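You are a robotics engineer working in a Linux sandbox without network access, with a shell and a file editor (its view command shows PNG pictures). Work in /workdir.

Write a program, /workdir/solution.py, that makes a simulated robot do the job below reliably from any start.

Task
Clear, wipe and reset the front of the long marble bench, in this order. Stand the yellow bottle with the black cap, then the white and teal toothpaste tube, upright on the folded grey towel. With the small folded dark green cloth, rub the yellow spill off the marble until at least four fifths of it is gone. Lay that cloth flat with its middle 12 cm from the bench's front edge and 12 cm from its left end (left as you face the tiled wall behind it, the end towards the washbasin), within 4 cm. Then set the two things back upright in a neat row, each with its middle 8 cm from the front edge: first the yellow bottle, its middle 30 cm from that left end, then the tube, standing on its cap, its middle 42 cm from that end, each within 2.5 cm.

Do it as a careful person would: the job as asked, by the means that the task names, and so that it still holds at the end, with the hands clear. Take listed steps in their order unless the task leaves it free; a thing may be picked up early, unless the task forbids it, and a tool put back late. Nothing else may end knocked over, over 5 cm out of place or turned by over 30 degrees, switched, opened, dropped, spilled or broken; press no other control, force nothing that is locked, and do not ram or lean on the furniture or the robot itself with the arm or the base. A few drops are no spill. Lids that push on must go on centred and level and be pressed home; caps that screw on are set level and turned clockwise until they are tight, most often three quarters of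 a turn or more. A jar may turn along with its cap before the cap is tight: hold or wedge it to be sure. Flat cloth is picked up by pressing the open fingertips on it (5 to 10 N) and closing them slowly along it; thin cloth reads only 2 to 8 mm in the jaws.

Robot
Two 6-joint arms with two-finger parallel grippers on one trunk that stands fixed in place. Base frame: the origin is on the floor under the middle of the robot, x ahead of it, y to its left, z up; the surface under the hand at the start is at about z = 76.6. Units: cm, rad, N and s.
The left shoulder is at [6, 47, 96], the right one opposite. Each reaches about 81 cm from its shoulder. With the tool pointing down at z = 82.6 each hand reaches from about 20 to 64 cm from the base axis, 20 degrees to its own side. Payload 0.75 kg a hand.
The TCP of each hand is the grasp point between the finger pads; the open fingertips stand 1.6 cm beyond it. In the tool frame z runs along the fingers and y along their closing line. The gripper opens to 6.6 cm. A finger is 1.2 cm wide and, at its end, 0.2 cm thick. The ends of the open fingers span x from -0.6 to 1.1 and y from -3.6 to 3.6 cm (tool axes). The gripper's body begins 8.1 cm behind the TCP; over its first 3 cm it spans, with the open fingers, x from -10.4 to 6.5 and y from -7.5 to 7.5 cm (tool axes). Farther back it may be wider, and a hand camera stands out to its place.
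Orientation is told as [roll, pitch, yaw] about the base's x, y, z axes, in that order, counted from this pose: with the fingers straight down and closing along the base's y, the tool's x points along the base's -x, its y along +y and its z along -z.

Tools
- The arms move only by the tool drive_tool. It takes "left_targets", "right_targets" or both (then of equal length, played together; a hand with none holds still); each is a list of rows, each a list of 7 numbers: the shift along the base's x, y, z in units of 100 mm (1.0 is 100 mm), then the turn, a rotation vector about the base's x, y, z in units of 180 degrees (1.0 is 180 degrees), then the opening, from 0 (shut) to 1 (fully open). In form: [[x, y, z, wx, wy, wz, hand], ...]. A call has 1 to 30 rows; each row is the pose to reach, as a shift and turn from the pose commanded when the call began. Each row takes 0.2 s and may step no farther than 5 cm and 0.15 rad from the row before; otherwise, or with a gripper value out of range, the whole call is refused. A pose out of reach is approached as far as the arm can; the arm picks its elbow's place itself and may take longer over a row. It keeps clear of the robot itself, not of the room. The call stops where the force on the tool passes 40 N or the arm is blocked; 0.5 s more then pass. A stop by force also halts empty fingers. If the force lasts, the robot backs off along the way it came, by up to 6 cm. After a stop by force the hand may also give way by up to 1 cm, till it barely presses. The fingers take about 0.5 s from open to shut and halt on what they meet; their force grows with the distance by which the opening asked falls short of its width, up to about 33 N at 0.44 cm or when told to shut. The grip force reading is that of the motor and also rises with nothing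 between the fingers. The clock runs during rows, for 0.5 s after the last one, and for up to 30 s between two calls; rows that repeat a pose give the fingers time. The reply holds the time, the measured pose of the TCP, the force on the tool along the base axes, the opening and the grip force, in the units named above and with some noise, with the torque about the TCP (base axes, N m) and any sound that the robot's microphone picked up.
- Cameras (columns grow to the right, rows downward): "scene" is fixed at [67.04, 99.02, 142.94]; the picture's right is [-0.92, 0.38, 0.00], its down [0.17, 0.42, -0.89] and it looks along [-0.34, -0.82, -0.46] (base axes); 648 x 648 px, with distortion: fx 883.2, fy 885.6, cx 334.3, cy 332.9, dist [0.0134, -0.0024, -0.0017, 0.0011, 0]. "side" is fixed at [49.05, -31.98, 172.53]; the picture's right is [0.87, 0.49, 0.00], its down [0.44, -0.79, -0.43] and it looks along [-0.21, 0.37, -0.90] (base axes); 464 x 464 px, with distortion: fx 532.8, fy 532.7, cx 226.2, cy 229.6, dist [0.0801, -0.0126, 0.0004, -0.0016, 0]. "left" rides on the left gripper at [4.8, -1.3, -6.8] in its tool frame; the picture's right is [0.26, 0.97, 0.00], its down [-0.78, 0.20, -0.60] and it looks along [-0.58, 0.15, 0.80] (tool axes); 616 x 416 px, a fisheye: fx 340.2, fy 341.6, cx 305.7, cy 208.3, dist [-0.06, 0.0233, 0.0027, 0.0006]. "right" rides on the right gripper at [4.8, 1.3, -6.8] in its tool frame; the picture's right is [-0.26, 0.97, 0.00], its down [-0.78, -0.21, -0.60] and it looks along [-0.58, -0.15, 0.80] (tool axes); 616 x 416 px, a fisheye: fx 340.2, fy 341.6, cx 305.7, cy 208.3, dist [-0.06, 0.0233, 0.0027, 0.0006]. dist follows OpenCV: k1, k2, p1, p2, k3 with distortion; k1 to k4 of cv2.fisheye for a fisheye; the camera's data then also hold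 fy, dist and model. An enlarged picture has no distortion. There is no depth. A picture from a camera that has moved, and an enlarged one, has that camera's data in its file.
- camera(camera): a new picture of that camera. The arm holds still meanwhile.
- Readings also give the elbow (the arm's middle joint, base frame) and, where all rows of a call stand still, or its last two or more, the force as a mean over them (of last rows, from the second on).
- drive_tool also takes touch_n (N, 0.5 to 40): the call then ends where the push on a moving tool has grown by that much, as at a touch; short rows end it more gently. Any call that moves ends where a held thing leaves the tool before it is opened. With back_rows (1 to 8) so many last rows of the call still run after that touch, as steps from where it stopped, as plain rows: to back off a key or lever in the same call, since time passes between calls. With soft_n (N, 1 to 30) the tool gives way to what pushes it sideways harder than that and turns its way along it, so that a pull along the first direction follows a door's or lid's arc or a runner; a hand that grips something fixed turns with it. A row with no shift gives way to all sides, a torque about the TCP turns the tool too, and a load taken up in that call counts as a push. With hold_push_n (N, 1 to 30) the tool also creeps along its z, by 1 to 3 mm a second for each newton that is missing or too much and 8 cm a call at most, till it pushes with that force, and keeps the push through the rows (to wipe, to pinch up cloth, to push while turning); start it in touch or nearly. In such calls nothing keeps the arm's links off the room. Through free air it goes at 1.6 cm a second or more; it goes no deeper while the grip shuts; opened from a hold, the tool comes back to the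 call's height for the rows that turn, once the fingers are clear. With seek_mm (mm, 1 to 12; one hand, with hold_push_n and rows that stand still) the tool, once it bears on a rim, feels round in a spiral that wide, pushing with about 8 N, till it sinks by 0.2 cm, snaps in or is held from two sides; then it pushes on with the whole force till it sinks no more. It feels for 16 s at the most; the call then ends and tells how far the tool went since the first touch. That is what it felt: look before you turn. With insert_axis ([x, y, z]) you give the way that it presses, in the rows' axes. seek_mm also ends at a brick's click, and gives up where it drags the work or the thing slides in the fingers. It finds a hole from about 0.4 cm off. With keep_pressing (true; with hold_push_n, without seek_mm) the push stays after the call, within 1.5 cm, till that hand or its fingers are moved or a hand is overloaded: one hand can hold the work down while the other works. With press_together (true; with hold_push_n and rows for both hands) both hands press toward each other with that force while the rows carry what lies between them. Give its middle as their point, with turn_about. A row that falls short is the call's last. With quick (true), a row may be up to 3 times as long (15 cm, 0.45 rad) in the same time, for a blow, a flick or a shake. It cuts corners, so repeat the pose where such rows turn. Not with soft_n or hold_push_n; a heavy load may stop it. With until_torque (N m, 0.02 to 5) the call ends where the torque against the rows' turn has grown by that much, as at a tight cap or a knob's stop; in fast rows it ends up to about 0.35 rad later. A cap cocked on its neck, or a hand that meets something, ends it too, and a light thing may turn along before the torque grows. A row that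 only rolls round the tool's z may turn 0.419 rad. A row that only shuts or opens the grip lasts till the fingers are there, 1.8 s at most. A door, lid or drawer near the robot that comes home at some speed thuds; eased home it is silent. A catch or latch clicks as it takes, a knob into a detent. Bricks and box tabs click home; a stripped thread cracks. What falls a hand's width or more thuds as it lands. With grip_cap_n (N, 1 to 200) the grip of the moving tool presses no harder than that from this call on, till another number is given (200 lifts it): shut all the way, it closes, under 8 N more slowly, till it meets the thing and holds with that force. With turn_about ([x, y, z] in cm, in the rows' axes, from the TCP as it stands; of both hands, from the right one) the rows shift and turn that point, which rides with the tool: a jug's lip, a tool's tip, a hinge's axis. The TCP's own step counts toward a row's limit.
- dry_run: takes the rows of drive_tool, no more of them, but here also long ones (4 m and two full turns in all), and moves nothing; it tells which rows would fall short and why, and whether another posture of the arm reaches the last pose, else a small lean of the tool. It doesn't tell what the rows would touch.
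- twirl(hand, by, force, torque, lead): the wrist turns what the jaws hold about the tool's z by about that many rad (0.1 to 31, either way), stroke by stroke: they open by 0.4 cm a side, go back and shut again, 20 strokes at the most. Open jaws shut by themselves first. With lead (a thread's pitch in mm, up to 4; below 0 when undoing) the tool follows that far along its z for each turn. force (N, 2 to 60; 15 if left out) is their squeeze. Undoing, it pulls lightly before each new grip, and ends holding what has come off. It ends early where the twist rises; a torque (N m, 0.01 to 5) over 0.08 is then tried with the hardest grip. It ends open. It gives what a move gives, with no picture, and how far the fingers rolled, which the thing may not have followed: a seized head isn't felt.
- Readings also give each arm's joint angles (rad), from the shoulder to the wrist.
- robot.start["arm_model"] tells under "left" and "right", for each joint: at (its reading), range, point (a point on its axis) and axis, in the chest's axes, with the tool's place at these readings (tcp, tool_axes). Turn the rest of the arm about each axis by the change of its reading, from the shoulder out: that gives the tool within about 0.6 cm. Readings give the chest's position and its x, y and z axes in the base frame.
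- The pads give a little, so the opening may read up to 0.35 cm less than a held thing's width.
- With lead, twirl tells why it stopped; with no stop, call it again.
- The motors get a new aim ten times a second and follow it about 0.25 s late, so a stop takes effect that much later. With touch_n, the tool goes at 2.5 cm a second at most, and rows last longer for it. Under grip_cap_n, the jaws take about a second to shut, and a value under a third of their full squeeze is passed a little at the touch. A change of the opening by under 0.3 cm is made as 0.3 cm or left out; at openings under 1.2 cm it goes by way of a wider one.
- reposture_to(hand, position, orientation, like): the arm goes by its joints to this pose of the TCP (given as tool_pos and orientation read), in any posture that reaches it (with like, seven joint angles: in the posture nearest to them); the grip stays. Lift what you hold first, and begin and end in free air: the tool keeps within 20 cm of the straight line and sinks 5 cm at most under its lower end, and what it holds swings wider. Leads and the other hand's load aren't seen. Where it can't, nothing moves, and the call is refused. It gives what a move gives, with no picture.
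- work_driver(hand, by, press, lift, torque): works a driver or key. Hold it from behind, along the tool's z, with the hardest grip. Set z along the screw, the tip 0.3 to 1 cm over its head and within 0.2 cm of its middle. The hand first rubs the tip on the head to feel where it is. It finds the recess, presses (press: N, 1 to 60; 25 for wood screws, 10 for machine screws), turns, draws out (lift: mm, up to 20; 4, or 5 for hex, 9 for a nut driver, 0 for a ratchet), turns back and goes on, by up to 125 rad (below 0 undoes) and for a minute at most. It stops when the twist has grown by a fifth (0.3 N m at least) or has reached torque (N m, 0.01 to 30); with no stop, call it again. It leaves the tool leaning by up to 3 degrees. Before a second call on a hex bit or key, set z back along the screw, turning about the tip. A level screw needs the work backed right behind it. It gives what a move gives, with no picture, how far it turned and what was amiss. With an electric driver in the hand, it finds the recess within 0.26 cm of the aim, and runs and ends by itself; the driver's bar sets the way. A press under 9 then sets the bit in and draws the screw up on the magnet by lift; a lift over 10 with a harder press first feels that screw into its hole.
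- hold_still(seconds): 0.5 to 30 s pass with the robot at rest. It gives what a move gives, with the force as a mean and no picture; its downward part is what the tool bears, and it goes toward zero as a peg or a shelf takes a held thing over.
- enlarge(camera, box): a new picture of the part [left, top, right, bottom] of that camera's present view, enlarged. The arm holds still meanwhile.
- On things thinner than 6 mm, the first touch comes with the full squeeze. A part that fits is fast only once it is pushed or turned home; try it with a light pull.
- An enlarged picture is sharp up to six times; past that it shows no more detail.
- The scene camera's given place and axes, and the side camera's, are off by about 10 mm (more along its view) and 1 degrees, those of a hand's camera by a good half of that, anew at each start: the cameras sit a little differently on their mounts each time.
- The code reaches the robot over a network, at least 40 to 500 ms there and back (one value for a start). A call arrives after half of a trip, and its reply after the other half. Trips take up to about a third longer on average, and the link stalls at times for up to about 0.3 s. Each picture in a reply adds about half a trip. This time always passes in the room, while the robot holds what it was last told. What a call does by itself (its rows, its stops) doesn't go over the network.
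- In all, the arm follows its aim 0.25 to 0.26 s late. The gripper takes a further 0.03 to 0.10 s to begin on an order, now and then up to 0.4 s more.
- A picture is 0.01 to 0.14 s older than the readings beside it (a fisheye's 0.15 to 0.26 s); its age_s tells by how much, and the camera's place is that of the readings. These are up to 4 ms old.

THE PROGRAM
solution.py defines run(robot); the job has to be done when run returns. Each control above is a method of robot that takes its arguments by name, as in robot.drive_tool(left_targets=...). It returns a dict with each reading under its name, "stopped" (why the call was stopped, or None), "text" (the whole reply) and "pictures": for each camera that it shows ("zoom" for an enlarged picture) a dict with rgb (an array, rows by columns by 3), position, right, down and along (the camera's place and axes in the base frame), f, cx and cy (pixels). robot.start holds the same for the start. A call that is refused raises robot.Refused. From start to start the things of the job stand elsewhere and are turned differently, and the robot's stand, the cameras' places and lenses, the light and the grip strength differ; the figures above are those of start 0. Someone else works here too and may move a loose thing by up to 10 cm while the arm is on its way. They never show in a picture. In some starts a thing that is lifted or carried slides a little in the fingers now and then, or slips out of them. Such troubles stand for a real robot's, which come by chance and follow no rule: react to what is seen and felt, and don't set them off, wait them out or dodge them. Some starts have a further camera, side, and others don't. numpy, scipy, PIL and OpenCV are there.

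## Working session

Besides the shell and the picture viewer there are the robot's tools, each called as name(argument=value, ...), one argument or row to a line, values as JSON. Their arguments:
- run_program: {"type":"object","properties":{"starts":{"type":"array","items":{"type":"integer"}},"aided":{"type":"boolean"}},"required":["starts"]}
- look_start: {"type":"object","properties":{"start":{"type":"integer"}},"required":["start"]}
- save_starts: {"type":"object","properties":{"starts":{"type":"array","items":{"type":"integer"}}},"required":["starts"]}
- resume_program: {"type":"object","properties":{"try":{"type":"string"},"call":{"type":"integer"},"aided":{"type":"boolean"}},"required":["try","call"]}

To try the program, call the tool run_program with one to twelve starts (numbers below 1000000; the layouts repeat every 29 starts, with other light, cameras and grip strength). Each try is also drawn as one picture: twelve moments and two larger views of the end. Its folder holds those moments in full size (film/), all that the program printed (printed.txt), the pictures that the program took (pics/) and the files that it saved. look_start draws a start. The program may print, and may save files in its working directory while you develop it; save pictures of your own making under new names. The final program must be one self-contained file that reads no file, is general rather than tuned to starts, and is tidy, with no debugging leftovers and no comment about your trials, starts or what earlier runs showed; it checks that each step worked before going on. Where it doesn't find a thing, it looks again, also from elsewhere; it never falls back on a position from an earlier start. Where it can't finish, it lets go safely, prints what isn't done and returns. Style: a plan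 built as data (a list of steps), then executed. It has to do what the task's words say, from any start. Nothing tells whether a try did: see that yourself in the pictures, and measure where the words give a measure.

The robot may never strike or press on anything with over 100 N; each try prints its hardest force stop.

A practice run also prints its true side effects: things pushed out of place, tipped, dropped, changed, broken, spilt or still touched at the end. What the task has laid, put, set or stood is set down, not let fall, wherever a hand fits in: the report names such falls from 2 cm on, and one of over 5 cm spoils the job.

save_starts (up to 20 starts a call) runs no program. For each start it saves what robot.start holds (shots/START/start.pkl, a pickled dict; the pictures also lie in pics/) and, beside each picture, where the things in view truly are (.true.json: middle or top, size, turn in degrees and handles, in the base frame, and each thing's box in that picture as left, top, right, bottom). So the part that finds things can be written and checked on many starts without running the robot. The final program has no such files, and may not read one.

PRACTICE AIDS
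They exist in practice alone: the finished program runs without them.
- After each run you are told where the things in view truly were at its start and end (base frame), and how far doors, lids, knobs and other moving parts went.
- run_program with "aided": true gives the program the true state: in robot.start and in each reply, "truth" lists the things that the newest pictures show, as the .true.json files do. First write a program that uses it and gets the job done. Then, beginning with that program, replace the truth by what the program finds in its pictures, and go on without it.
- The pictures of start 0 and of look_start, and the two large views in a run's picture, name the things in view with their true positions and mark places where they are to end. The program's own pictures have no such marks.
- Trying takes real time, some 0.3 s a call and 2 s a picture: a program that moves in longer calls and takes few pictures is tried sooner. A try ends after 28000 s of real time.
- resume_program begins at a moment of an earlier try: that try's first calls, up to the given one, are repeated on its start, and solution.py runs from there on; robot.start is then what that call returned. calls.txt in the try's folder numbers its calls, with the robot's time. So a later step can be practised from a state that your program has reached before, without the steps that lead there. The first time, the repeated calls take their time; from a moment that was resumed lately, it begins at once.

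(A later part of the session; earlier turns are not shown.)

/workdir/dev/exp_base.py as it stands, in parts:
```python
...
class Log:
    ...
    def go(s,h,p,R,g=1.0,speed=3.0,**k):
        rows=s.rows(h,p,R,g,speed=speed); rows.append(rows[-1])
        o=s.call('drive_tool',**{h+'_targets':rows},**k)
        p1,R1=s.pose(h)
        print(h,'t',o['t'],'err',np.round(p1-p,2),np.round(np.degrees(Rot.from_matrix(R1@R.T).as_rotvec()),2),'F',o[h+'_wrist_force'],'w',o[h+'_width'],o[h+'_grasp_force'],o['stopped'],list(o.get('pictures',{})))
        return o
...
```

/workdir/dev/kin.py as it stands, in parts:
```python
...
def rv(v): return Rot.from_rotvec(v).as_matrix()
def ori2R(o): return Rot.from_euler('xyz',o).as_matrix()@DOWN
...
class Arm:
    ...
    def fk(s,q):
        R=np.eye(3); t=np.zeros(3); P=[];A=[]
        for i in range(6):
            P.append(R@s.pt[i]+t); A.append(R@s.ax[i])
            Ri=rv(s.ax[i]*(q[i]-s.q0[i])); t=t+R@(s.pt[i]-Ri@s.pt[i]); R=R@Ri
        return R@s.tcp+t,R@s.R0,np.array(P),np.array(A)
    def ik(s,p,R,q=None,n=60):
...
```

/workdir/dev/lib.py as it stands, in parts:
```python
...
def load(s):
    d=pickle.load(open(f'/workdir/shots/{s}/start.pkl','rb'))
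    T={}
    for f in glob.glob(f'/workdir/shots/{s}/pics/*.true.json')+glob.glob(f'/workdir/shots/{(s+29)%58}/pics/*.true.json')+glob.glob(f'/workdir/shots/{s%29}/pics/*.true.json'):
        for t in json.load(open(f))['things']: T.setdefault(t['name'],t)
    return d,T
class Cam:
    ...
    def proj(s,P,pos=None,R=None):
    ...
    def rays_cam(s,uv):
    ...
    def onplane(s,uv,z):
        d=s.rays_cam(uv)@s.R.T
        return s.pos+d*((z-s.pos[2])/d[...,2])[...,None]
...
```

```bash
cd /workdir; ls runs/003_start0 runs/003_start0/*/ | head -80; head -20 runs/003_start0/calls.txt; head -30 runs/003_start0/printed.txt; cat > dev/showlog.py <<'E'
import sys; sys.path.insert(0,'/workdir/dev')
from lib import *
log=pickle.load(open(sys.argv[1]+'/log.pkl','rb'))
idx=[int(x) for x in sys.argv[2].split(',')] if len(sys.argv)>2 and sys.argv[2]!='all' else None
cols=int(sys.argv[3]) if len(sys.argv)>3 else 4; W=int(sys.argv[4]) if len(sys.argv)>4 else 400
ims=[]
for i,(n,k,o) in enumerate(log):
    if i==0 or (idx and i not in idx): continue
    for c,p in o.get('pictures',{}).items():
        im=p['rgb'][:,:,::-1]; s=min(W/im.shape[1],W*0.676/im.shape[0]) if c in('left','right') or len(sys.argv)<6 else W/im.shape[1]
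        im=cv2.resize(im,None,fx=s,fy=s,interpolation=cv2.INTER_AREA)
        cv2.putText(im,f'{i} {c}',(5,20),0,0.6,(0,0,255),2); ims.append(im)
H=max(i.shape[0] for i in ims)
ims=[np.pad(i[:,:W],((0,H-i.shape[0]),(0,W-i[:,:W].shape[1]),(0,0))) for i in ims]
while len(ims)%cols: ims.append(ims[0]*0)
cv2.imwrite('/workdir/dev/m.png',np.vstack([np.hstack(ims[i:i+cols]) for i in range(0,len(ims),cols)]))
E
python3 dev/showlog.py runs/003_start0
```

```text
runs/003_start0:
calls.txt
film
film.png
log.pkl
pics
printed.txt
solution.py

runs/003_start0/film/:
00_0s.png
01_5s.png
02_11s.png
03_11s.png
04_19s.png
05_25s.png
06_31s.png
07_39s.png
08_46s.png
09_46s.png
10_46s.png
11_46s.png

runs/003_start0/pics/:
000_left.json
000_left.png
000_right.json
000_right.png
000_scene.json
000_scene.png
000_side.json
000_side.png
003_left.json
003_left.png
006_left.json
006_left.png
008_left.json
008_left.png
010_left.json
010_left.png
013_left.json
013_left.png
015_left.json
015_left.png
018_left.json
018_left.png
020_left.json
020_left.png
024_right.json
024_right.png
026_right.json
026_right.png
028_right.json
028_right.png
031_right.json
031_right.png
033_right.json
033_right.png
035_right.json
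035_right.png
038_right.json
038_right.png
040_right.json
040_right.png
043_right.json
043_right.png
044_scene.json
044_scene.png
1 2.4 s drive_tool
2 3.4 s drive_tool
3 3.5 s camera
4 5.3 s drive_tool
5 5.4 s camera
6 7.4 s drive_tool
7 7.5 s camera
8 9.5 s drive_tool
9 9.6 s camera
10 11.4 s drive_tool
11 11.5 s camera
12 15.6 s drive_tool
13 15.6 s camera
14 19.3 s drive_tool
15 19.4 s camera
16 21.6 s drive_tool
17 21.7 s camera
18 23.5 s drive_tool
19 24.7 s drive_tool
20 24.8 s camera
right t 2.4 err [0.24 0.15 0.18] [ 0.11  0.4  -0.06] F [10.2, 9.4, 7.1] w 6.59 0.1 None []
t: 2.4
left_tool_pos: [30.3, 18.44, 111.92]
left_orientation: [0.007, 0.005, -0.001]
left_wrist_force: [1.7, -0.8, 1.3]
left_wrist_torque: [0.12, 0.18, -0.02]
left_width: 6.59
left_grasp_force: 0.1
left_joint angles: [0.866, 0.082, 0.0, 1.272, 0.0, 1.798, 0.864]
left_elbow: [11.4, 40.58, 125.4]
right_tool_pos: [28.24, -29.85, 110.18]
right_orientation: [0.002, 0.007, -0.001]
right_wrist_force: [10.2, 9.4, 7.1]
right_wrist_torque: [0.07, -0.38, -0.04]
right_width: 6.59
right_grasp_force: 0.1
right_joint angles: [0.653, -0.248, 0.0, 1.696, 0.007, 1.696, 0.654]
right_elbow: [4.72, -47.98, 126.5]
right joints allow a turn about the tool's z of: [2.269, -3.665]
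chest position: [0.0, -0.01, 95.99]
chest axes: [[1.0, 0.0, 0.0], [0.0, 1.0, 0.0], [0.0, 0.0, 1.0]]
dict_keys(['stopped', 'text', 't', 'left_tool_pos', 'left_orientation', 'left_wrist_force', 'left_wrist_torque', 'left_width', 'left_grasp_force', 'left_joint angles', 'left_elbow', 'right_tool_pos', 'right_orientation', 'right_wrist_force', 'right_wrist_torque', 'right_width', 'right_grasp_force', 'right_joint angles', 'right_elbow', "right joints allow a turn about the tool's z of", 'chest position', 'chest axes', 'truth', 'pictures'])
left t 3.4 err [ 0.17 -0.33 -0.58] [ 0.69  0.69 -0.  ] F [10.0, -13.7, 9.5] w 6.59 0.0 None []
left t 5.3 err [0.19 0.09 0.51] [-0.55 -0.62  0.26] F [9.5, -9.3, 5.6] w 6.59 0.0 None []
left t 7.4 err [-0.5   0.34  0.48] [-0.72  0.86  0.02] F [3.0, -3.5, 6.1] w 6.59 0.0 None []
left t 9.5 err [ 0.02  0.11 -0.61] [ 0.65  0.51 -0.14] F [9.5, -4.5, 3.3] w 6.59 0.0 None []
left t 11.4 err [-0.11  0.19  0.35] [-0.96 -0.84  0.31] F [-5.0, 10.7, -6.3] w 6.59 0.0 None []
left t 15.6 err [-0.04 -0.28  0.16] [ 0.69 -0.44 -0.51] F [-9.9, 5.2, -7.9] w 6.59 0.2 None []
left t 19.3 err [ 0.17  0.15 -0.12] [0.41 0.97 0.92] F [-4.5, 7.2, -4.1] w 6.59 0.1 None []
left t 21.6 err [ 0.35 -0.54 -0.31] [ 0.69  0.51 -1.03] F [9.4, -8.1, 5.9] w 6.59 0.0 None []
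```

View /workdir/dev/m.png

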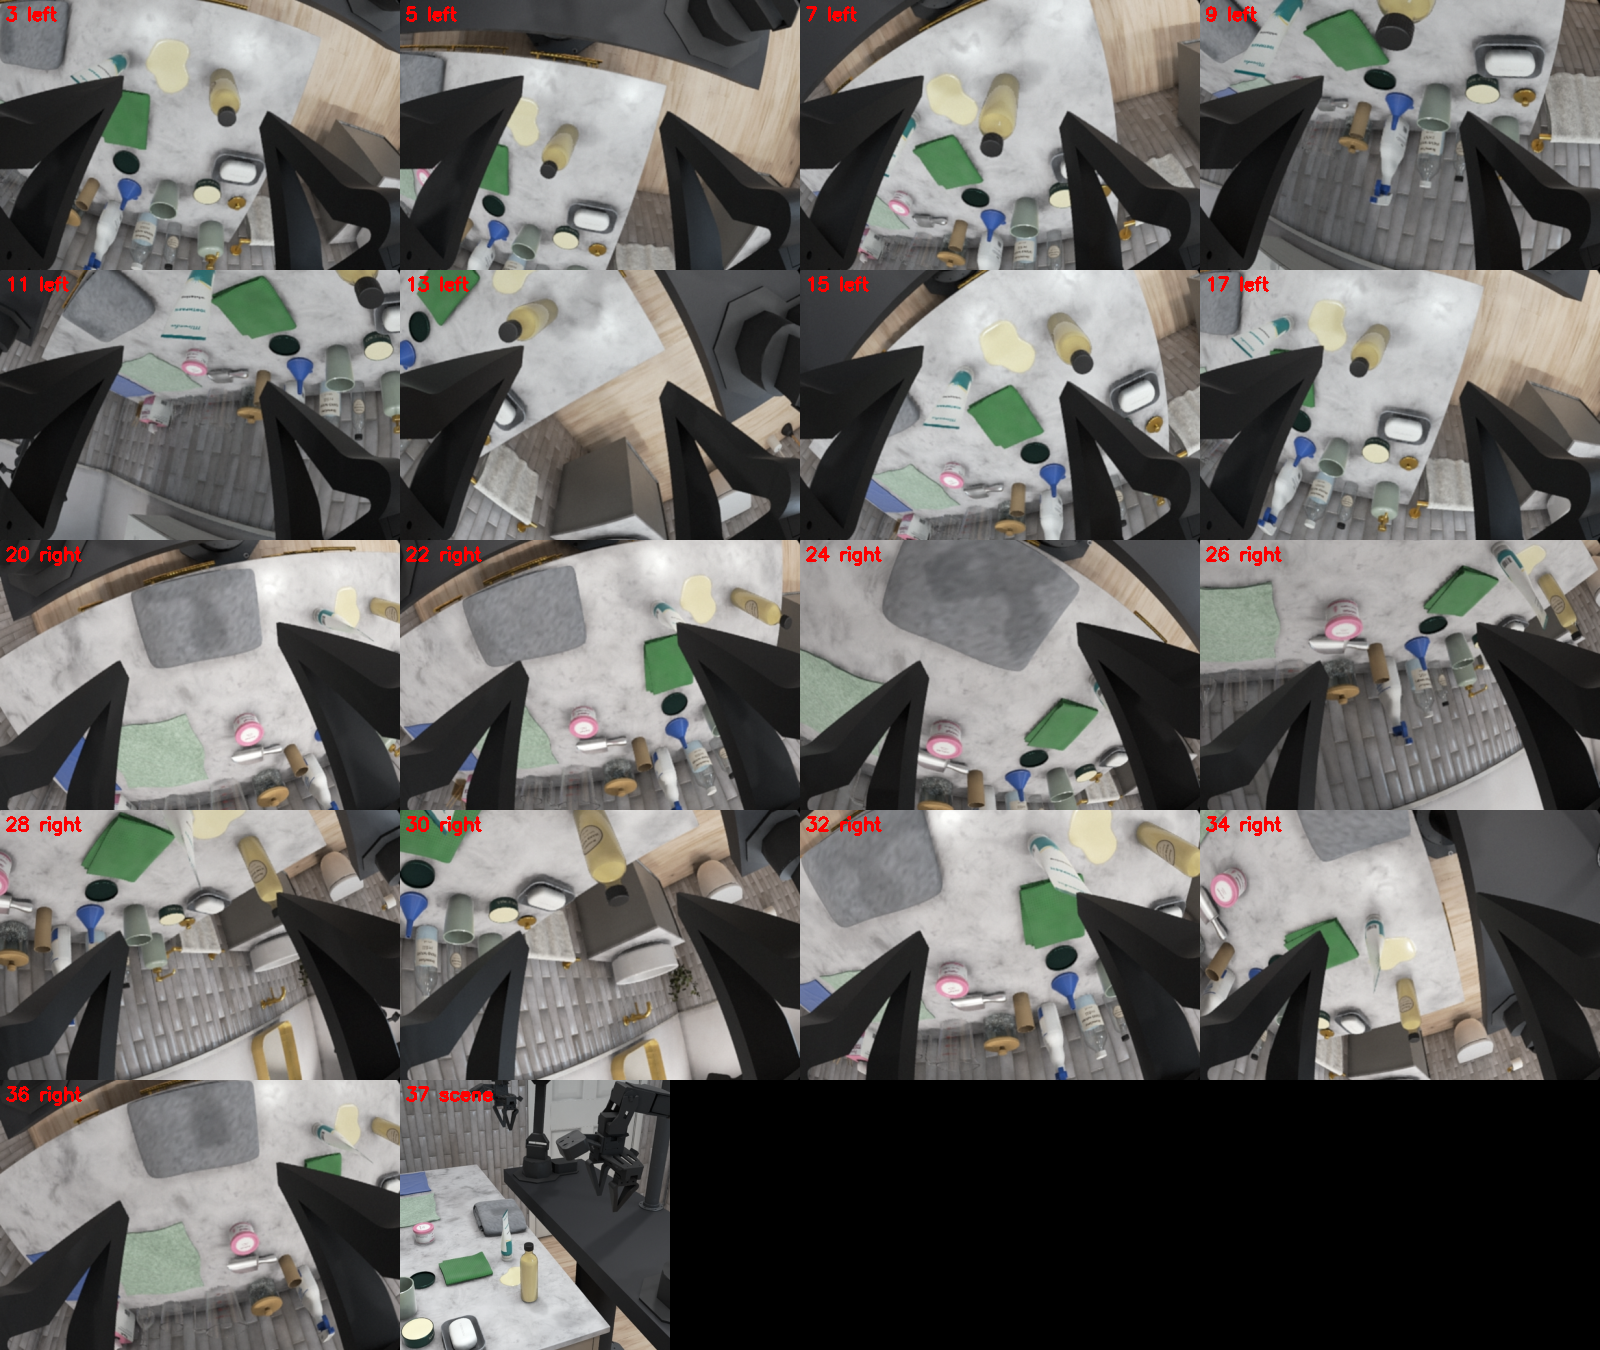

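```bash
cd /workdir; cat >> dev/lib.py <<'E'
def ortho(cam,x0,x1,y0,y1,res,z=76.6,pos=None,R=None,img=None):
    xs=np.arange(x1,x0,-res); ys=np.arange(y1,y0,-res)
    P=np.stack(list(np.meshgrid(xs,ys,indexing='ij'))+[np.full((len(xs),len(ys)),z)],-1)
    uv=cam.proj(P,pos,R).astype(np.float32)
    return cv2.remap(cam.rgb if img is None else img,uv[...,0],uv[...,1],cv2.INTER_LINEAR)
E
cat > dev/t2.py <<'E'
import sys; sys.path.insert(0,'dev')
from lib import *
log=pickle.load(open('runs/003_start0/log.pkl','rb'))
ims=[]
for i in [3,7,15,22,32,34]:
    c=Cam(list(log[i][2]['pictures'].values())[0])
    o=ortho(c,18,72,-35,47,0.11)
    g=np.log(o.astype(np.float32).mean(2)+5)
    h=cv2.GaussianBlur(g,(0,0),1.5)-cv2.GaussianBlur(g,(0,0),8)
    ims.append(np.clip(128+h*2500,0,255).astype(np.uint8))
cv2.imwrite('dev/m.png',np.vstack([np.hstack(ims[i:i+2]) for i in (0,2,4)]))
E
python3 dev/t2.py
```

```text
(no output)
```

View /workdir/dev/m.png

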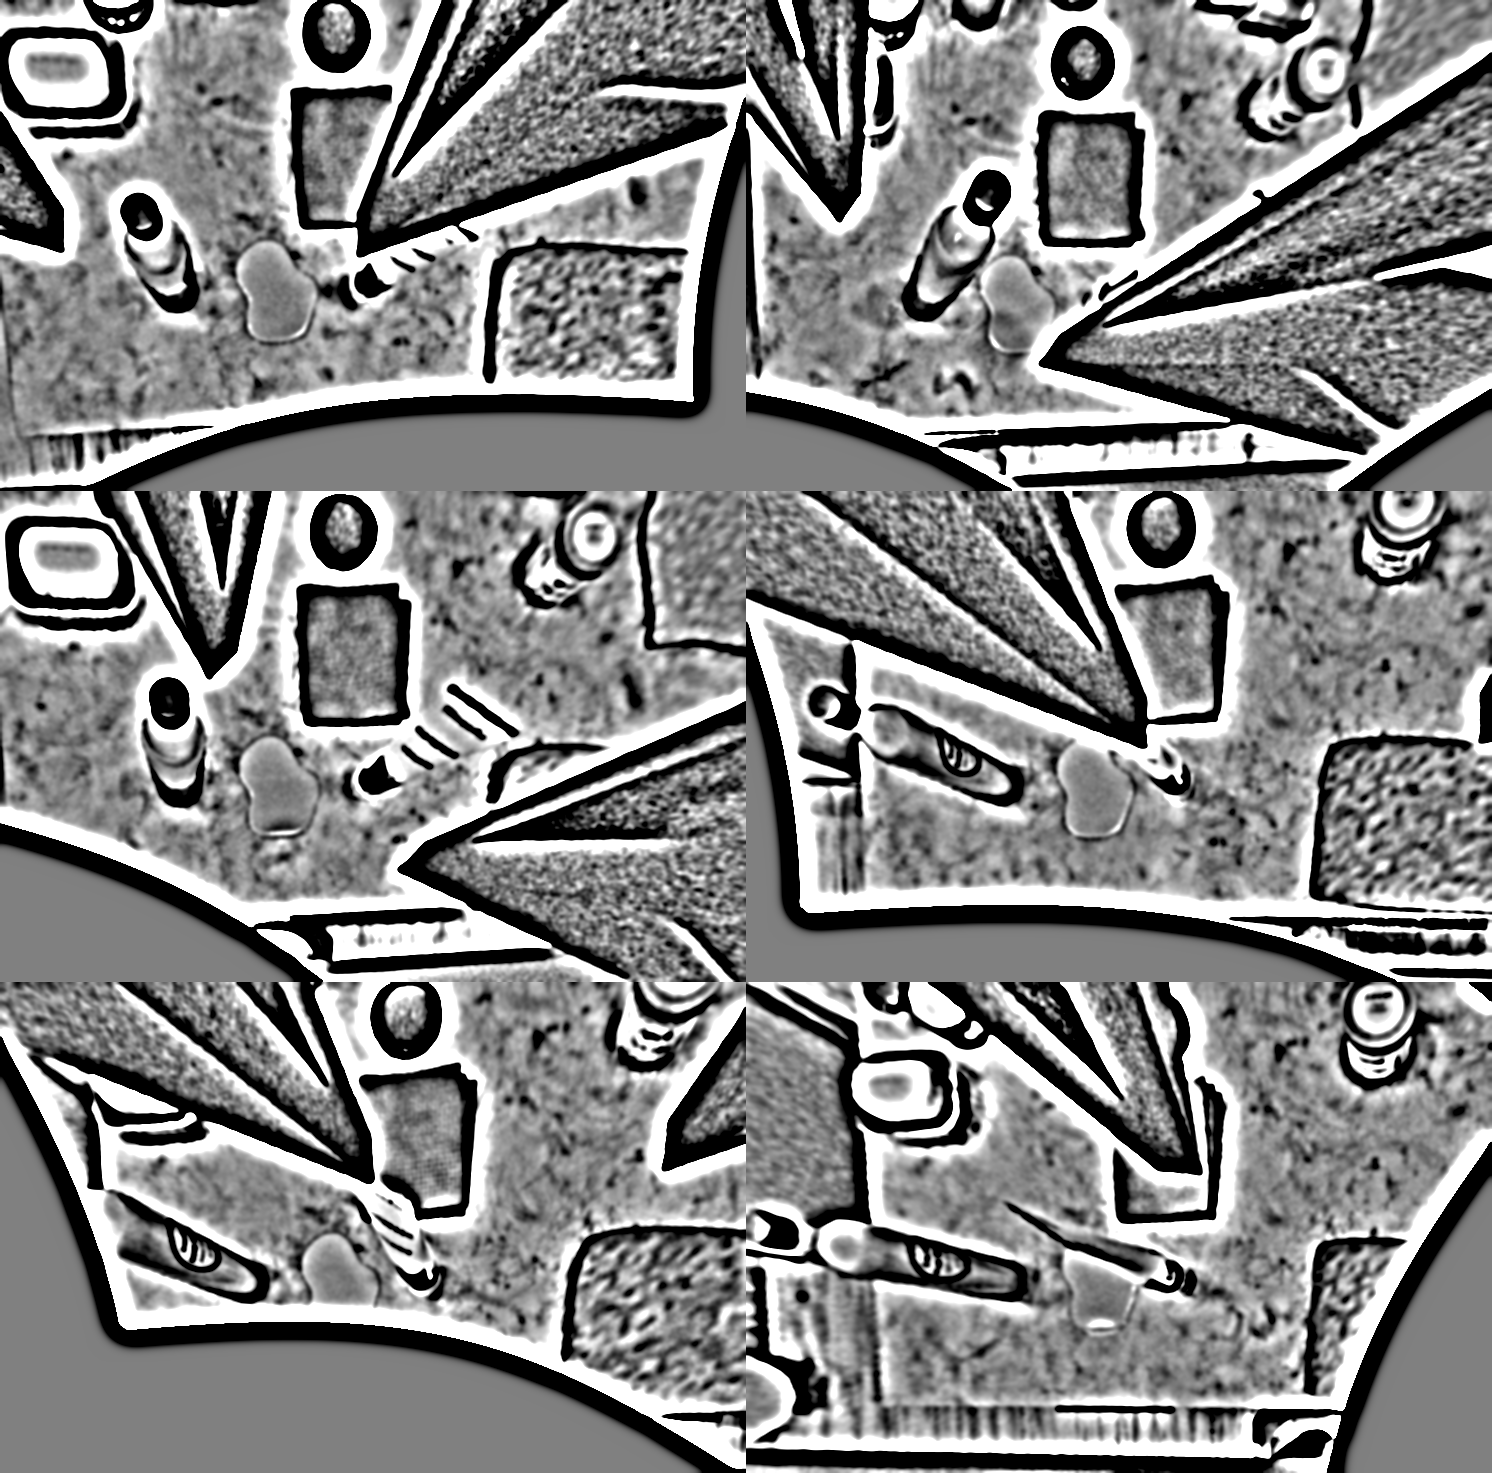

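```bash
cd /workdir; cat > dev/reg.py <<'E'
import sys; sys.path.insert(0,'/workdir/dev')
from lib import *; from kin import *
from scipy.optimize import least_squares
from scipy import ndimage as ndi
TOP=76.6; RES=0.2; X0,X1,Y0,Y1=14,78,-70,52
XS=np.arange(X0,X1,RES); YS=np.arange(Y0,Y1,RES)
GRID=np.stack(list(np.meshgrid(XS,YS,indexing='ij'))+[np.full((len(XS),len(YS)),TOP)],-1)
def blur(a,s): return cv2.GaussianBlur(a,(0,0),s)
def prep(c):
    L=np.log(blur(c.rgb.astype(np.float32),0.7)+4); g=L.mean(2)
    Ls=blur(L,1.2); a=Ls[...,0]-Ls[...,1]; b=(Ls[...,0]+Ls[...,1])/2-Ls[...,2]
    H,W=g.shape; uv=np.stack(np.meshgrid(np.arange(W),np.arange(H)),-1)
    d=c.rays_cam(uv)@c.R.T; P=c.onplane(uv,TOP)
    on=(d[...,2]<-0.2)&(P[...,0]>28)&(P[...,0]<60)&(P[...,1]<30)&(P[...,1]>-70)
    lev=np.percentile(g[on],75); s=on&(g>lev-0.2)
    a0,b0=np.median(a[s]),np.median(b[s])
    gr=np.hypot(cv2.Sobel(g,cv2.CV_32F,1,0),cv2.Sobel(g,cv2.CV_32F,0,1))/8
    bad=(np.hypot(a-a0,b-b0)>0.05)|(g<lev-0.42)|(gr>0.045)|(d[...,2]>-0.3)|(c.rgb.min(2)>252)
    bad=cv2.dilate(bad.astype(np.uint8),np.ones((5,5),np.uint8))
    bad[:2]=1;bad[-2:]=1;bad[:,:2]=1;bad[:,-2:]=1
    c.g=g; c.ok=(1-bad).astype(np.float32)
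def veins(c):
    uv=c.proj(GRID).astype(np.float32)
    m=(cv2.remap(c.ok,uv[...,0],uv[...,1],cv2.INTER_LINEAR)>0.99)&(((GRID-c.pos)@c.R[:,2])>0)
    m=m.astype(np.float32)
    g=cv2.remap(c.g,uv[...,0],uv[...,1],cv2.INTER_LINEAR)*m
    h=(blur(g,1.0)/(blur(m,1.0)+1e-6)-blur(g,4)/(blur(m,4)+1e-6))*m
    h/=np.sqrt(blur(h*h,10)/(blur(m,10)+1e-6)+0.003**2)
    return np.clip(h,-2.5,2.5),m
def match(A,B,half,search,step,thr):
    (a,ma),(b,mb)=A,B; out=[]
    cov=cv2.blur(ma,(2*half+1,)*2); covb=cv2.blur(mb,(2*half+1,)*2); r=half+search
    bp=np.pad(b,r)
    for i in range(half,a.shape[0]-half,step):
        for j in range(half,a.shape[1]-half,step):
            if cov[i,j]<0.6 or covb[i,j]<0.4: continue
            t=a[i-half:i+half+1,j-half:j+half+1]; w=bp[i:i+2*r+1,j:j+2*r+1]
            s=cv2.matchTemplate(w,t,cv2.TM_CCORR)/np.sqrt((t*t).sum()*(cv2.matchTemplate(w*w,ma[i-half:i+half+1,j-half:j+half+1],cv2.TM_CCORR).clip(0)+40))
            u,v=np.unravel_index(s.argmax(),s.shape)
            if s[u,v]<thr or min(u,v)==0 or max(u,v)==2*search: continue
            du=(s[u-1,v]-s[u+1,v])/(2*(s[u-1,v]-2*s[u,v]+s[u+1,v])); dv=(s[u,v-1]-s[u,v+1])/(2*(s[u,v-1]-2*s[u,v]+s[u,v+1]))
            out.append((i,j,i+u+du-search,j+v+dv-search,s[u,v]))
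    out=np.array(out).reshape(-1,5)
    return out[:,:2]*RES+[X0,Y0],out[:,2:4]*RES+[X0,Y0],out[:,4]
def up(P): return np.c_[P,np.full(len(P),TOP)]
if __name__=='__main__':
    import time
    log=pickle.load(open('runs/003_start0/log.pkl','rb'))
    cams={}
    for i,(n,k,o) in enumerate(log):
        for nm,p in o.get('pictures',{}).items():
            if nm in('left','right'): c=Cam(p); prep(c); c.v=veins(c); cams[i,nm]=c
    ks=list(cams)
    for a in ks:
        row=''
        for b in ks:
            if a==b: row+='   -   '; continue
            P,Q,s=match(cams[a].v,cams[b].v,16,45,12,0.4)
            n=0
            if len(P)>5:
                M,inl=cv2.estimateAffine2D(P,Q,ransacReprojThreshold=0.5); n=inl.sum() if M is not None else 0
            row+=f'{n:3d}/{len(P):3d}'
        print(f'{a[0]:2d}{a[1][0]}',row)
E
time python3 dev/reg.py
```

```text
 0r    -    26/ 67 24/ 67  7/ 17 15/ 32 14/ 51 27/ 96  4/  9 21/ 90 11/ 44171/234300/327108/144100/115 81/ 85 11/ 14143/194171/204189/249
 0l  36/ 82   -   195/198 98/121 86/105 36/ 48 49/ 57 77/ 91107/134105/147  9/ 39 32/ 72  7/ 16  9/ 31 23/ 48 38/ 54 25/ 50 27/ 66  8/ 34
 3l  37/ 81187/195   -    98/120 82/103 35/ 46 54/ 56 77/ 93116/138124/150  7/ 34 40/ 77  6/ 13  9/ 28 24/ 44 41/ 55 28/ 50 26/ 68  8/ 36
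 5l   6/ 23 87/120 95/125   -   114/117 33/ 40 25/ 26 94/105 74/ 86131/148  7/ 23  9/ 25  0/  0  4/  8  4/ 13 16/ 22  0/  3  6/ 29  5/ 18
 7l  32/ 44 85/112 82/114111/115   -    63/ 72 45/ 50 80/ 90 82/108110/117  4/ 13 30/ 42  4/ 12  5/ 18 17/ 35 25/ 39 17/ 28  7/ 27  4/ 11
 9l  14/ 52 33/ 47 33/ 49 33/ 34 63/ 76   -    58/ 99 26/ 31 59/ 66 37/ 50 11/ 37 14/ 56 23/ 71 27/ 38 25/ 52 31/ 36 15/ 56 22/ 52 13/ 46
11l  23/ 83 49/ 56 52/ 55 27/ 28 51/ 52 65/113   -    24/ 26 66/ 73 34/ 40 27/ 75 24/ 90 30/ 93 31/ 63 30/ 63 36/ 37 21/ 78 30/ 77 21/ 78
13l   4/ 13 63/ 85 73/ 88 84/ 94 69/ 87 24/ 27 24/ 24   -    68/ 77 94/ 98  0/  3  4/ 12  0/  0  0/  2 17/ 22 25/ 40 13/ 16  3/  6  0/  2
15l  17/ 91104/126121/133 74/ 84 90/106 55/ 68 67/ 77 62/ 73   -   124/128 10/ 57 21/ 88 36/ 59 34/ 70 31/ 74 16/ 23 19/ 67 40/105  8/ 52
17l   9/ 35109/151116/156140/147111/131 46/ 63 35/ 40105/108121/128   -     6/ 28  8/ 29  3/  6  5/ 19 14/ 34 33/ 47 18/ 31  8/ 45  5/ 24
20r 169/234  7/ 40  8/ 42  8/ 22  7/ 20 13/ 39 25/ 75  3/  7  6/ 45  6/ 22   -   189/246124/146106/137 69/ 73  9/ 10 95/149164/179279/279
22r 327/351 21/ 65 26/ 77  6/ 22 13/ 34 16/ 61 26/ 96  4/ 12 18/ 85  9/ 43205/253   -   120/158 85/117 83/ 88 20/ 20162/212189/214219/279
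24r 115/147  4/ 13  5/ 14  0/  0  6/ 18 28/ 69 32/ 89  0/  0 49/ 59  0/  1129/146103/158   -   124/124 74/ 74 18/ 19142/175105/121121/173
26r  81/117  7/ 38  6/ 33  5/  7  3/  9 34/ 39 27/ 64  0/  0 42/ 77  5/ 11 96/130 94/119111/114   -    56/ 70  9/ 13 69/101 96/131 91/127
28r  82/ 90 17/ 40 17/ 39  5/ 18 18/ 37 25/ 48 34/ 69  6/ 14 39/ 68 10/ 27 66/ 78 89/ 92 78/ 82 68/ 81   -    55/ 57 81/ 85119/128 63/ 75
30r  19/ 23 37/ 52 35/ 50 13/ 22 25/ 38 33/ 39 43/ 45 13/ 31 13/ 27 30/ 44  8/ 11 24/ 24 21/ 25  7/ 14 60/ 63   -    36/ 36 49/ 52 23/ 23
32r 153/183 14/ 43 14/ 36  3/  7  8/ 22 18/ 53 28/ 72  4/  7 29/ 71  8/ 21124/146162/197164/180 59/107 82/ 92 30/ 30   -   133/153134/185
34r 174/203 18/ 73 21/ 69  5/ 23  5/ 24 20/ 46 31/ 71  4/ 11 39/100  7/ 37165/182190/212116/125111/136102/127 46/ 47141/153   -   175/182
36r 189/248  8/ 46  7/ 40  6/ 17  6/ 17 10/ 36 29/ 87  0/  3  7/ 50  6/ 31272/275232/269134/173100/134 56/ 72 22/ 22144/193170/182   -   
real	0m10.330s
user	0m9.939s
sys	0m0.577s
```

```bash
cd /workdir; cat > dev/ba.py <<'E'
import sys; sys.path.insert(0,'/workdir/dev')
from reg import *
from scipy.sparse import lil_matrix
np.set_printoptions(precision=2,suppress=True,linewidth=170)
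def getcams(run,names=('left','right')):
    log=pickle.load(open(run+'/log.pkl','rb')); cams=[]; last=None
    for i,(n,k,o) in enumerate(log):
        if 'left_tool_pos' in o: last=o
        for nm,p in o.get('pictures',{}).items():
            if nm in names:
                c=Cam(p); c.i=i; c.nm=nm; c.pos0=c.pos.copy(); c.R0=c.R.copy(); prep(c); cams.append(c)
                if nm in('left','right'):
                    c.q=np.array(last[nm+'_joint angles'])[J]; c.tp=np.array(last[nm+'_tool_pos']); c.tR=ori2R(last[nm+'_orientation']); c.F=np.array(last[nm+'_wrist_force']); c.Tq=np.array(last[nm+'_wrist_torque'])
    return log,cams
def pairs(cams,search,thr,tol,nmin,maxn=40):
    for c in cams: c.v=veins(c)
    out=[]; rng=np.random.default_rng(0)
    for a in range(len(cams)):
        for b in range(a):
            P,Q,s=match(cams[a].v,cams[b].v,16 if search>10 else 12,search,12,thr)
            if len(P)<nmin: continue
            M,inl=cv2.estimateAffine2D(P,Q,ransacReprojThreshold=tol)
            if M is None or inl.sum()<max(nmin,0.55*len(P)): continue
            k=rng.permutation(np.flatnonzero(inl))[:maxn]
            A,B=cams[a],cams[b]
            out.append((a,b,A.rays_cam(A.proj(up(P[k]))),B.rays_cam(B.proj(up(Q[k])))))
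    return out
def hit(pos,R,d,z=TOP):
    d=d@R.T; return (pos+d*((z-pos[2])/d[:,2])[:,None])[:,:2]
def solve(cams,prs,sp=1.0):
    def poses(x): x=x.reshape(-1,6); return [(c.pos0+x[i,:3],rv(x[i,3:])@c.R0) for i,c in enumerate(cams)]
    def f(x):
        P=poses(x); r=[]
        sc=np.mean([p[2]-TOP for p,_ in P])/np.mean([c.pos0[2]-TOP for c in cams])
        for a,b,da,db in prs:
            e=(hit(*P[a],da)-hit(*P[b],db))/0.15/sc; r.append((e/(1+(e**2).sum(1,keepdims=True)/2)**0.25).ravel())
        r.append((x.reshape(-1,6)/[sp,sp,sp,.2,.2,.2]).ravel()); return np.concatenate(r)
    x0=np.concatenate([np.r_[c.pos-c.pos0,Rot.from_matrix(c.R@c.R0.T).as_rotvec()] for c in cams])
    s=least_squares(f,x0,method='lm',max_nfev=15*len(x0))
    for c,(p,R) in zip(cams,poses(s.x)): c.pos,c.R=p,R
    print('rms',np.sqrt(np.mean(s.fun**2))*0.15,len(prs))
if __name__=='__main__':
    run=sys.argv[1]
    log,cams=getcams(run)
    solve(cams,pairs(cams,45,0.4,0.5,15,20)); solve(cams,pairs(cams,6,0.45,0.4,10,30))
    for c in cams:
        w=Rot.from_matrix(c.R@c.R0.T).as_rotvec()
        tcp=c.pos+rv(w)@(c.tp-c.pos0)
        print(c.i,c.nm[0],c.q,'dcam',c.pos-c.pos0,'dtcp',tcp-c.tp,'w',np.degrees(w),'wtool',np.degrees(w@c.tR))
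    pickle.dump(cams,open(run+'/cams.pkl','wb'))
    T={t['name']:t for t in log[0][2]['truth']} if isinstance(log[0][2].get('truth'),list) else None
    print(type(log[0][2].get('truth')))
E
time python3 dev/ba.py runs/003_start0
```

```text
rms 0.08603297007978038 89
rms 0.07713325369071984 171
0 r [1.06 0.35 0.96 0.   1.84 1.06] dcam [-0.1  -0.41 -0.29] dtcp [-0.41  0.24 -0.59] w [5.1  2.67 0.52] wtool [-5.11  2.64 -0.57]
0 l [0.87 0.08 1.27 0.   1.8  0.86] dcam [-0.03  0.48  0.45] dtcp [-0.37 -0.42  0.11] w [-4.87  3.21 -3.72] wtool [4.86 3.18 3.76]
3 l [0.84 0.05 1.33 0.   1.78 0.84] dcam [-0.03  0.36  0.5 ] dtcp [-0.37 -0.53  0.17] w [-4.93  3.21 -3.57] wtool [4.89 3.16 3.67]
5 l [ 0.62 -0.23  1.62  0.17  1.94  0.67] dcam [-0.05  0.23  0.47] dtcp [-0.28 -0.84  0.3 ] w [-6.64  1.96 -3.19] wtool [5.63 2.02 4.72]
7 l [ 0.6  -0.23  1.87  0.02  1.51 -0.01] dcam [ 0.01 -0.19  0.16] dtcp [-0.29 -1.    0.23] w [-5.56  1.94 -1.85] wtool [ 5.65 -1.6   1.9 ]
9 l [ 0.61 -0.3   2.19 -0.    0.65 -0.  ] dcam [-0.01 -0.03  0.22] dtcp [-0.01 -0.14  0.36] w [-2.96  0.31  0.31] wtool [ 1.97 -1.45 -1.72]
11 l [ 0.93 -0.24  2.02 -0.01  0.73  0.01] dcam [0.23 0.13 0.09] dtcp [ 0.15 -0.03  0.25] w [-2.84  1.14 -0.3 ] wtool [ 2.29 -1.57 -1.31]
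13 l [ 0.63 -0.21  1.73 -0.01  1.62  1.42] dcam [-0.51  0.01  0.6 ] dtcp [-0.58 -0.81  0.1 ] w [-5.69  2.2  -2.96] wtool [2.48 5.59 2.94]
15 l [0.83 0.02 1.49 0.01 1.66 0.05] dcam [0.28 0.09 0.12] dtcp [-0.21 -0.7   0.15] w [-4.98  3.01 -2.65] wtool [ 5.61 -1.36  2.76]
17 l [ 0.63 -0.17  1.57 -0.01  1.76  0.61] dcam [-0.08  0.12  0.37] dtcp [-0.3  -0.83  0.12] w [-5.42  2.18 -3.49] wtool [5.43 2.04 3.56]
20 r [ 0.71 -0.08  1.47  0.12  1.87  0.74] dcam [-0.09 -0.32 -0.54] dtcp [-0.24  0.44 -0.69] w [5.83 1.1  0.01] wtool [-5.75  1.11 -0.9 ]
22 r [1.03 0.3  0.96 0.   1.89 1.03] dcam [-0.16 -0.5  -0.42] dtcp [-0.45  0.18 -0.7 ] w [5.18 2.54 0.75] wtool [-5.2   2.49 -0.79]
24 r [ 0.74 -0.07  1.86  0.01  1.37  0.01] dcam [-0.09  0.22 -0.74] dtcp [-0.2   0.73 -0.61] w [ 5.32  1.48 -1.74] wtool [-4.99 -2.46  1.61]
26 r [ 0.66 -0.33  2.24  0.02  0.63 -0.03] dcam [ 0.41  0.25 -0.23] dtcp [0.49 0.29 0.03] w [ 4.9   0.65 -1.62] wtool [-2.55 -2.55  3.75]
28 r [ 1.01  0.07  1.74  0.01  0.7  -0.01] dcam [ 0.22  0.16 -0.08] dtcp [0.27 0.24 0.19] w [ 4.51  2.25 -1.35] wtool [-2.69 -2.64  3.61]
30 r [ 1.13  0.6   0.94 -0.    0.99  0.  ] dcam [ 0.22 -0.04 -0.11] dtcp [0.1  0.16 0.18] w [ 4.43  2.89 -0.13] wtool [-3.63 -2.76  2.68]
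32 r [ 1.09  0.47  1.02 -0.18  1.59  1.07] dcam [ 0.01 -0.31 -0.32] dtcp [-0.26  0.25 -0.69] w [5.08 2.7  0.38] wtool [-5.11  2.63  0.47]
34 r [ 0.91  0.18  1.25  0.03  1.75 -0.57] dcam [-0.13 -0.06 -0.91] dtcp [-0.42  0.51 -0.54] w [4.92 2.46 0.05] wtool [-2.87 -4.68 -0.32]
36 r [ 0.81 -0.13  1.5  -0.03  1.78  0.79] dcam [-0.11 -0.19 -0.51] dtcp [-0.28  0.53 -0.74] w [5.62 1.52 0.51] wtool [-5.64  1.47 -0.47]
<class 'list'>
real	0m21.387s
user	0m20.976s
sys	0m0.836s
```

```bash
cd /workdir; cat > dev/fit.py <<'E'
import sys; sys.path.insert(0,'/workdir/dev')
from ba import *
run=sys.argv[1]
cams=pickle.load(open(run+'/cams.pkl','rb')); log=pickle.load(open(run+'/log.pkl','rb'))
arms={h:Arm(log[0][2],h) for h in('left','right')}
def feats(c):
    a=arms[c.nm]; p,R,P,A=a.fk(c.q); cols={}
    def tw(axis,pt): return np.r_[np.cross(axis,c.pos0-pt),axis]
    cols['joint']=[tw(A[i],P[i]) for i in range(6)]
    cols['tool']=[np.r_[R[:,i],0,0,0] for i in range(3)]+[tw(R[:,i],p) for i in range(3)]
    ms=[(1,0.8,(P[1]+P[2])/2),(2,0.6,(P[2]+P[3])/2),(3,0.3,(P[3]+P[4])/2),(5,0.9,P[5])]
    tau=[sum(m*np.cross(x-P[i],[0,0,-9.8])@A[i]/100 for k,m,x in ms if k>=i) for i in range(6)]
    cols['sag']=[tw(A[i],P[i])*tau[i] for i in (1,2,4)]
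    cols['baserot']=[tw(np.eye(3)[i],p) for i in range(3)]
    cols['base']=[np.r_[np.eye(3)[i],0,0,0] for i in range(3)]
    cols['tilt']=[tw(np.eye(3)[i],P[0]) for i in range(2)]
    t=np.array([np.cross(A[i],p-P[i])@c.F/100+A[i]@c.Tq for i in range(6)])
    cols['fric']=[tw(A[i],P[i])*t[i] for i in range(5)]
    return cols
for keys in [['tool'],['joint'],['joint','tool'],['joint','tool','sag'],['joint','tool','baserot'],['joint','tool','fric']]:
  print(keys)
  rows=[];ys=[]
  for c in cams:
    f=feats(c); M=np.array(sum([f[k] for k in keys],[])).T
    G=np.array([[1,0,0,0,0,0],[0,1,0,0,0,0],np.r_[np.cross([0,0,1],c.pos0-[35,0,0]),0,0,1],np.r_[c.pos0-[35,0,TOP],0,0,0]]).T
    W=np.array([1,1,1,30,30,30])[:,None]
    rows.append(W*np.hstack([M*(c.nm=='left'),M*(c.nm=='right'),G])); ys.append(W[:,0]*np.r_[c.pos-c.pos0,Rot.from_matrix(c.R@c.R0.T).as_rotvec()])
  A=np.vstack(rows); y=np.concatenate(ys); n=M.shape[1]
  pri=np.concatenate([{'joint':[.05]*6,'tool':[.5]*3+[.03]*3,'sag':[.02]*3,'baserot':[.05]*3,'fric':[.02]*5}[k] for k in keys]*2+[[1,1,.05,.03]])
  x=np.linalg.solve(A.T@A+np.diag((0.1/pri)**2),A.T@y); r=(y-A@x).reshape(-1,6)
  u=np.where(pri<0.1,57.3,1)
  print('  res pos',r[:,:3].std(0),'deg',np.degrees(r[:,3:].std(0)/30)); print('  L',(x*u)[:n]); print('  R',(x*u)[n:2*n],(x*u)[2*n:])
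E
python3 dev/fit.py runs/003_start0
```

```text
['tool']
  res pos [0.11 0.15 0.19] deg [1.91 1.97 2.11]
  L [-0.01 -0.18 -0.28  4.3   1.11  2.18]
  R [-0.29  0.27  0.43 -4.36 -0.47  0.84] [-0.27 -0.22 -0.08 -0.22]
['joint']
  res pos [0.18 0.21 0.12] deg [0.22 0.16 0.23]
  L [-3.02 -2.15  1.52  5.69 -0.89 -5.25]
  R [-0.94 -0.51  1.09  4.9  -3.41 -0.71] [ 0.07 -0.81 -0.2  -0.49]
['joint', 'tool']
  res pos [0.09 0.09 0.08] deg [0.08 0.09 0.11]
  L [-2.66 -1.46  1.56  5.68 -1.72 -3.62 -0.17  0.26 -0.24 -0.06  0.08  1.3 ]
  R [-0.99 -0.45  0.32  4.43 -2.61 -0.49 -0.1  -0.11  0.62 -0.64  0.18 -0.18] [-0.23 -0.67 -0.19 -0.26]
['joint', 'tool', 'sag']
  res pos [0.09 0.08 0.07] deg [0.08 0.09 0.11]
  L [-2.67 -1.79 -0.41  5.67 -1.68 -3.57 -0.21  0.27 -0.2  -0.08  0.12  1.29  0.04  0.51 -0.33]
  R [-0.99 -0.14  0.17  4.43 -2.58 -0.54 -0.1  -0.11  0.6  -0.67  0.16 -0.19 -0.03  0.   -0.11] [-0.25 -0.72 -0.26 -0.25]
['joint', 'tool', 'baserot']
  res pos [0.07 0.07 0.06] deg [0.08 0.08 0.14]
  L [-2.34 -0.98  0.99  5.21 -0.75 -3.57 -0.19  0.26 -0.32 -0.15  0.14  1.29 -1.05 -0.39  0.23]
  R [-0.85 -0.44  0.22  4.1  -2.22 -0.55 -0.11 -0.11  0.58 -0.55  0.19 -0.2   0.53  0.12 -0.21] [-0.2  -0.62 -0.16 -0.37]
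['joint', 'tool', 'fric']
  res pos [0.09 0.08 0.08] deg [0.08 0.09 0.12]
  L [-2.69 -1.38  1.53  5.7  -1.8  -3.65 -0.14  0.27 -0.24 -0.08  0.1   1.31 -0.1  -0.05  0.03 -0.06 -0.05]
  R [-1.02 -0.42  0.33  4.44 -2.63 -0.51 -0.1  -0.09  0.65 -0.65  0.19 -0.18 -0.01 -0.05  0.03  0.18 -0.02] [-0.24 -0.67 -0.18 -0.22]
```

```bash
cd /workdir; cat > dev/lag.py <<'E'
import sys; sys.path.insert(0,'/workdir/dev')
from lib import *; from kin import *
np.set_printoptions(precision=2,suppress=True,linewidth=190)
log=pickle.load(open(sys.argv[1]+'/log.pkl','rb')); st=log[0][2]
for h in('left','right'):
    a=Arm(st,h); p=np.array(st[h+'_tool_pos']); R=ori2R(st[h+'_orientation']); qp=a.q0
    for n,k,o in log[1:]:
        if n=='drive_tool' and h+'_targets' in k:
            r=np.array(k[h+'_targets'][-1]); p=p+r[:3]*10; R=rv(r[3:6]*np.pi)@R
            q=np.array(o[h+'_joint angles'])[J]; pf,Rf,_,_=a.fk(q); qc,e=a.ik(p,R,q)
            print(h[0],'fk',pf-o[h+'_tool_pos'],'dq',q-qp,'lag',np.degrees(q-qc),'dp',np.array(o[h+'_tool_pos'])-p); qp=q
E
python3 dev/lag.py runs/003_start0
```

```text
l fk [0.01 0.02 0.01] dq [-0.02 -0.03  0.06  0.   -0.02 -0.02] lag [ 0.11  1.2  -0.34  0.01  0.18  0.2 ] dp [ 0.16 -0.33 -0.6 ]
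l fk [-0.01 -0.    0.04] dq [-0.22 -0.28  0.29  0.16  0.16 -0.17] lag [ 0.09  0.82 -0.69 -0.13 -0.05  0.13] dp [ 0.35 -0.24 -0.09]
l fk [-0.02 -0.02 -0.02] dq [-0.02  0.    0.25 -0.15 -0.44 -0.69] lag [-0.56 -0.16 -0.55  0.88  1.08 -0.41] dp [-0.15  0.1   0.39]
l fk [ 0.03 -0.03  0.03] dq [ 0.01 -0.07  0.32 -0.02 -0.85  0.01] lag [-0.77  0.22 -0.24  1.99  1.04 -2.23] dp [-0.13  0.21 -0.22]
l fk [-0.02 -0.01  0.02] dq [ 0.32  0.05 -0.17 -0.01  0.08  0.01] lag [-0.42 -1.05  0.78  1.13  0.04 -1.13] dp [-0.24  0.4   0.13]
l fk [ 0.01 -0.04 -0.03] dq [-0.3   0.04 -0.29 -0.    0.89  1.41] lag [ 0.71 -0.76  0.26 -0.77  0.04  0.31] dp [-0.28  0.12  0.29]
l fk [-0.01 -0.01  0.03] dq [ 0.2   0.23 -0.24  0.02  0.03 -1.38] lag [-0.6  -0.51  0.24  0.82  0.27  0.02] dp [-0.11  0.27  0.17]
l fk [-0.01  0.02  0.01] dq [-0.21 -0.19  0.09 -0.01  0.1   0.56] lag [-0.1   0.83 -0.6   0.34  0.14 -0.43] dp [ 0.24 -0.27 -0.14]
l fk [ 0.03 -0.    0.01] dq [-0.42 -0.25  0.2   0.01  0.03 -0.39] lag [-0.48  0.58 -0.87  0.3   0.26 -0.09] dp [0.26 0.03 0.21]
r fk [0.04 0.04 0.06] dq [-0.41 -0.6   0.74  0.01 -0.14 -0.4 ] lag [-0.29  0.75 -1.16  0.37  0.51 -0.18] dp [0.24 0.15 0.18]
r fk [ 0.01 -0.01 -0.01] dq [ 0.06  0.17 -0.23  0.11  0.17  0.08] lag [-0.61 -0.88  0.05  0.21  0.08 -0.2 ] dp [-0.04 -0.36  0.47]
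r fk [-0.01 -0.01 -0.02] dq [ 0.33  0.39 -0.51 -0.11  0.02  0.29] lag [-0.16 -0.67  0.31  0.11  0.01 -0.41] dp [-0.05 -0.25  0.37]
r fk [ 0.01 -0.01 -0.02] dq [-0.29 -0.37  0.9   0.   -0.52 -1.02] lag [-0.4   0.58 -0.69  0.79  1.2  -0.32] dp [-0.08  0.    0.05]
r fk [ 0.03 -0.03 -0.03] dq [-0.09 -0.27  0.38  0.01 -0.74 -0.03] lag [-0.93  0.27 -0.82  2.69  1.9  -3.02] dp [-0.12 -0.09  0.05]
r fk [-0.04 -0.03 -0.03] dq [ 0.35  0.41 -0.5  -0.01  0.07  0.02] lag [-0.78 -0.98  1.03  2.39  0.25 -2.31] dp [-0.16 -0.55  0.08]
r fk [0.02 0.01 0.  ] dq [ 0.12  0.53 -0.81 -0.01  0.3   0.01] lag [-0.47 -0.5   0.91  1.43  0.14 -0.93] dp [-0.08 -0.36 -0.14]
r fk [-0.01 -0.03  0.02] dq [-0.04 -0.14  0.09 -0.17  0.6   1.06] lag [ 0.2   0.97  0.72 -0.3  -0.92 -0.36] dp [ 0.06  0.28 -1.22]
r fk [ 0.01 -0.02 -0.01] dq [-0.18 -0.29  0.23  0.21  0.16 -1.64] lag [-0.5   2.1  -1.82  1.03  1.65 -0.18] dp [ 0.24  0.33 -0.51]
r fk [ 0.03 -0.03  0.04] dq [-0.1  -0.31  0.25 -0.06  0.03  1.36] lag [-0.04  0.75 -1.09  0.34  0.21 -0.26] dp [0.19 0.39 0.1 ]
```

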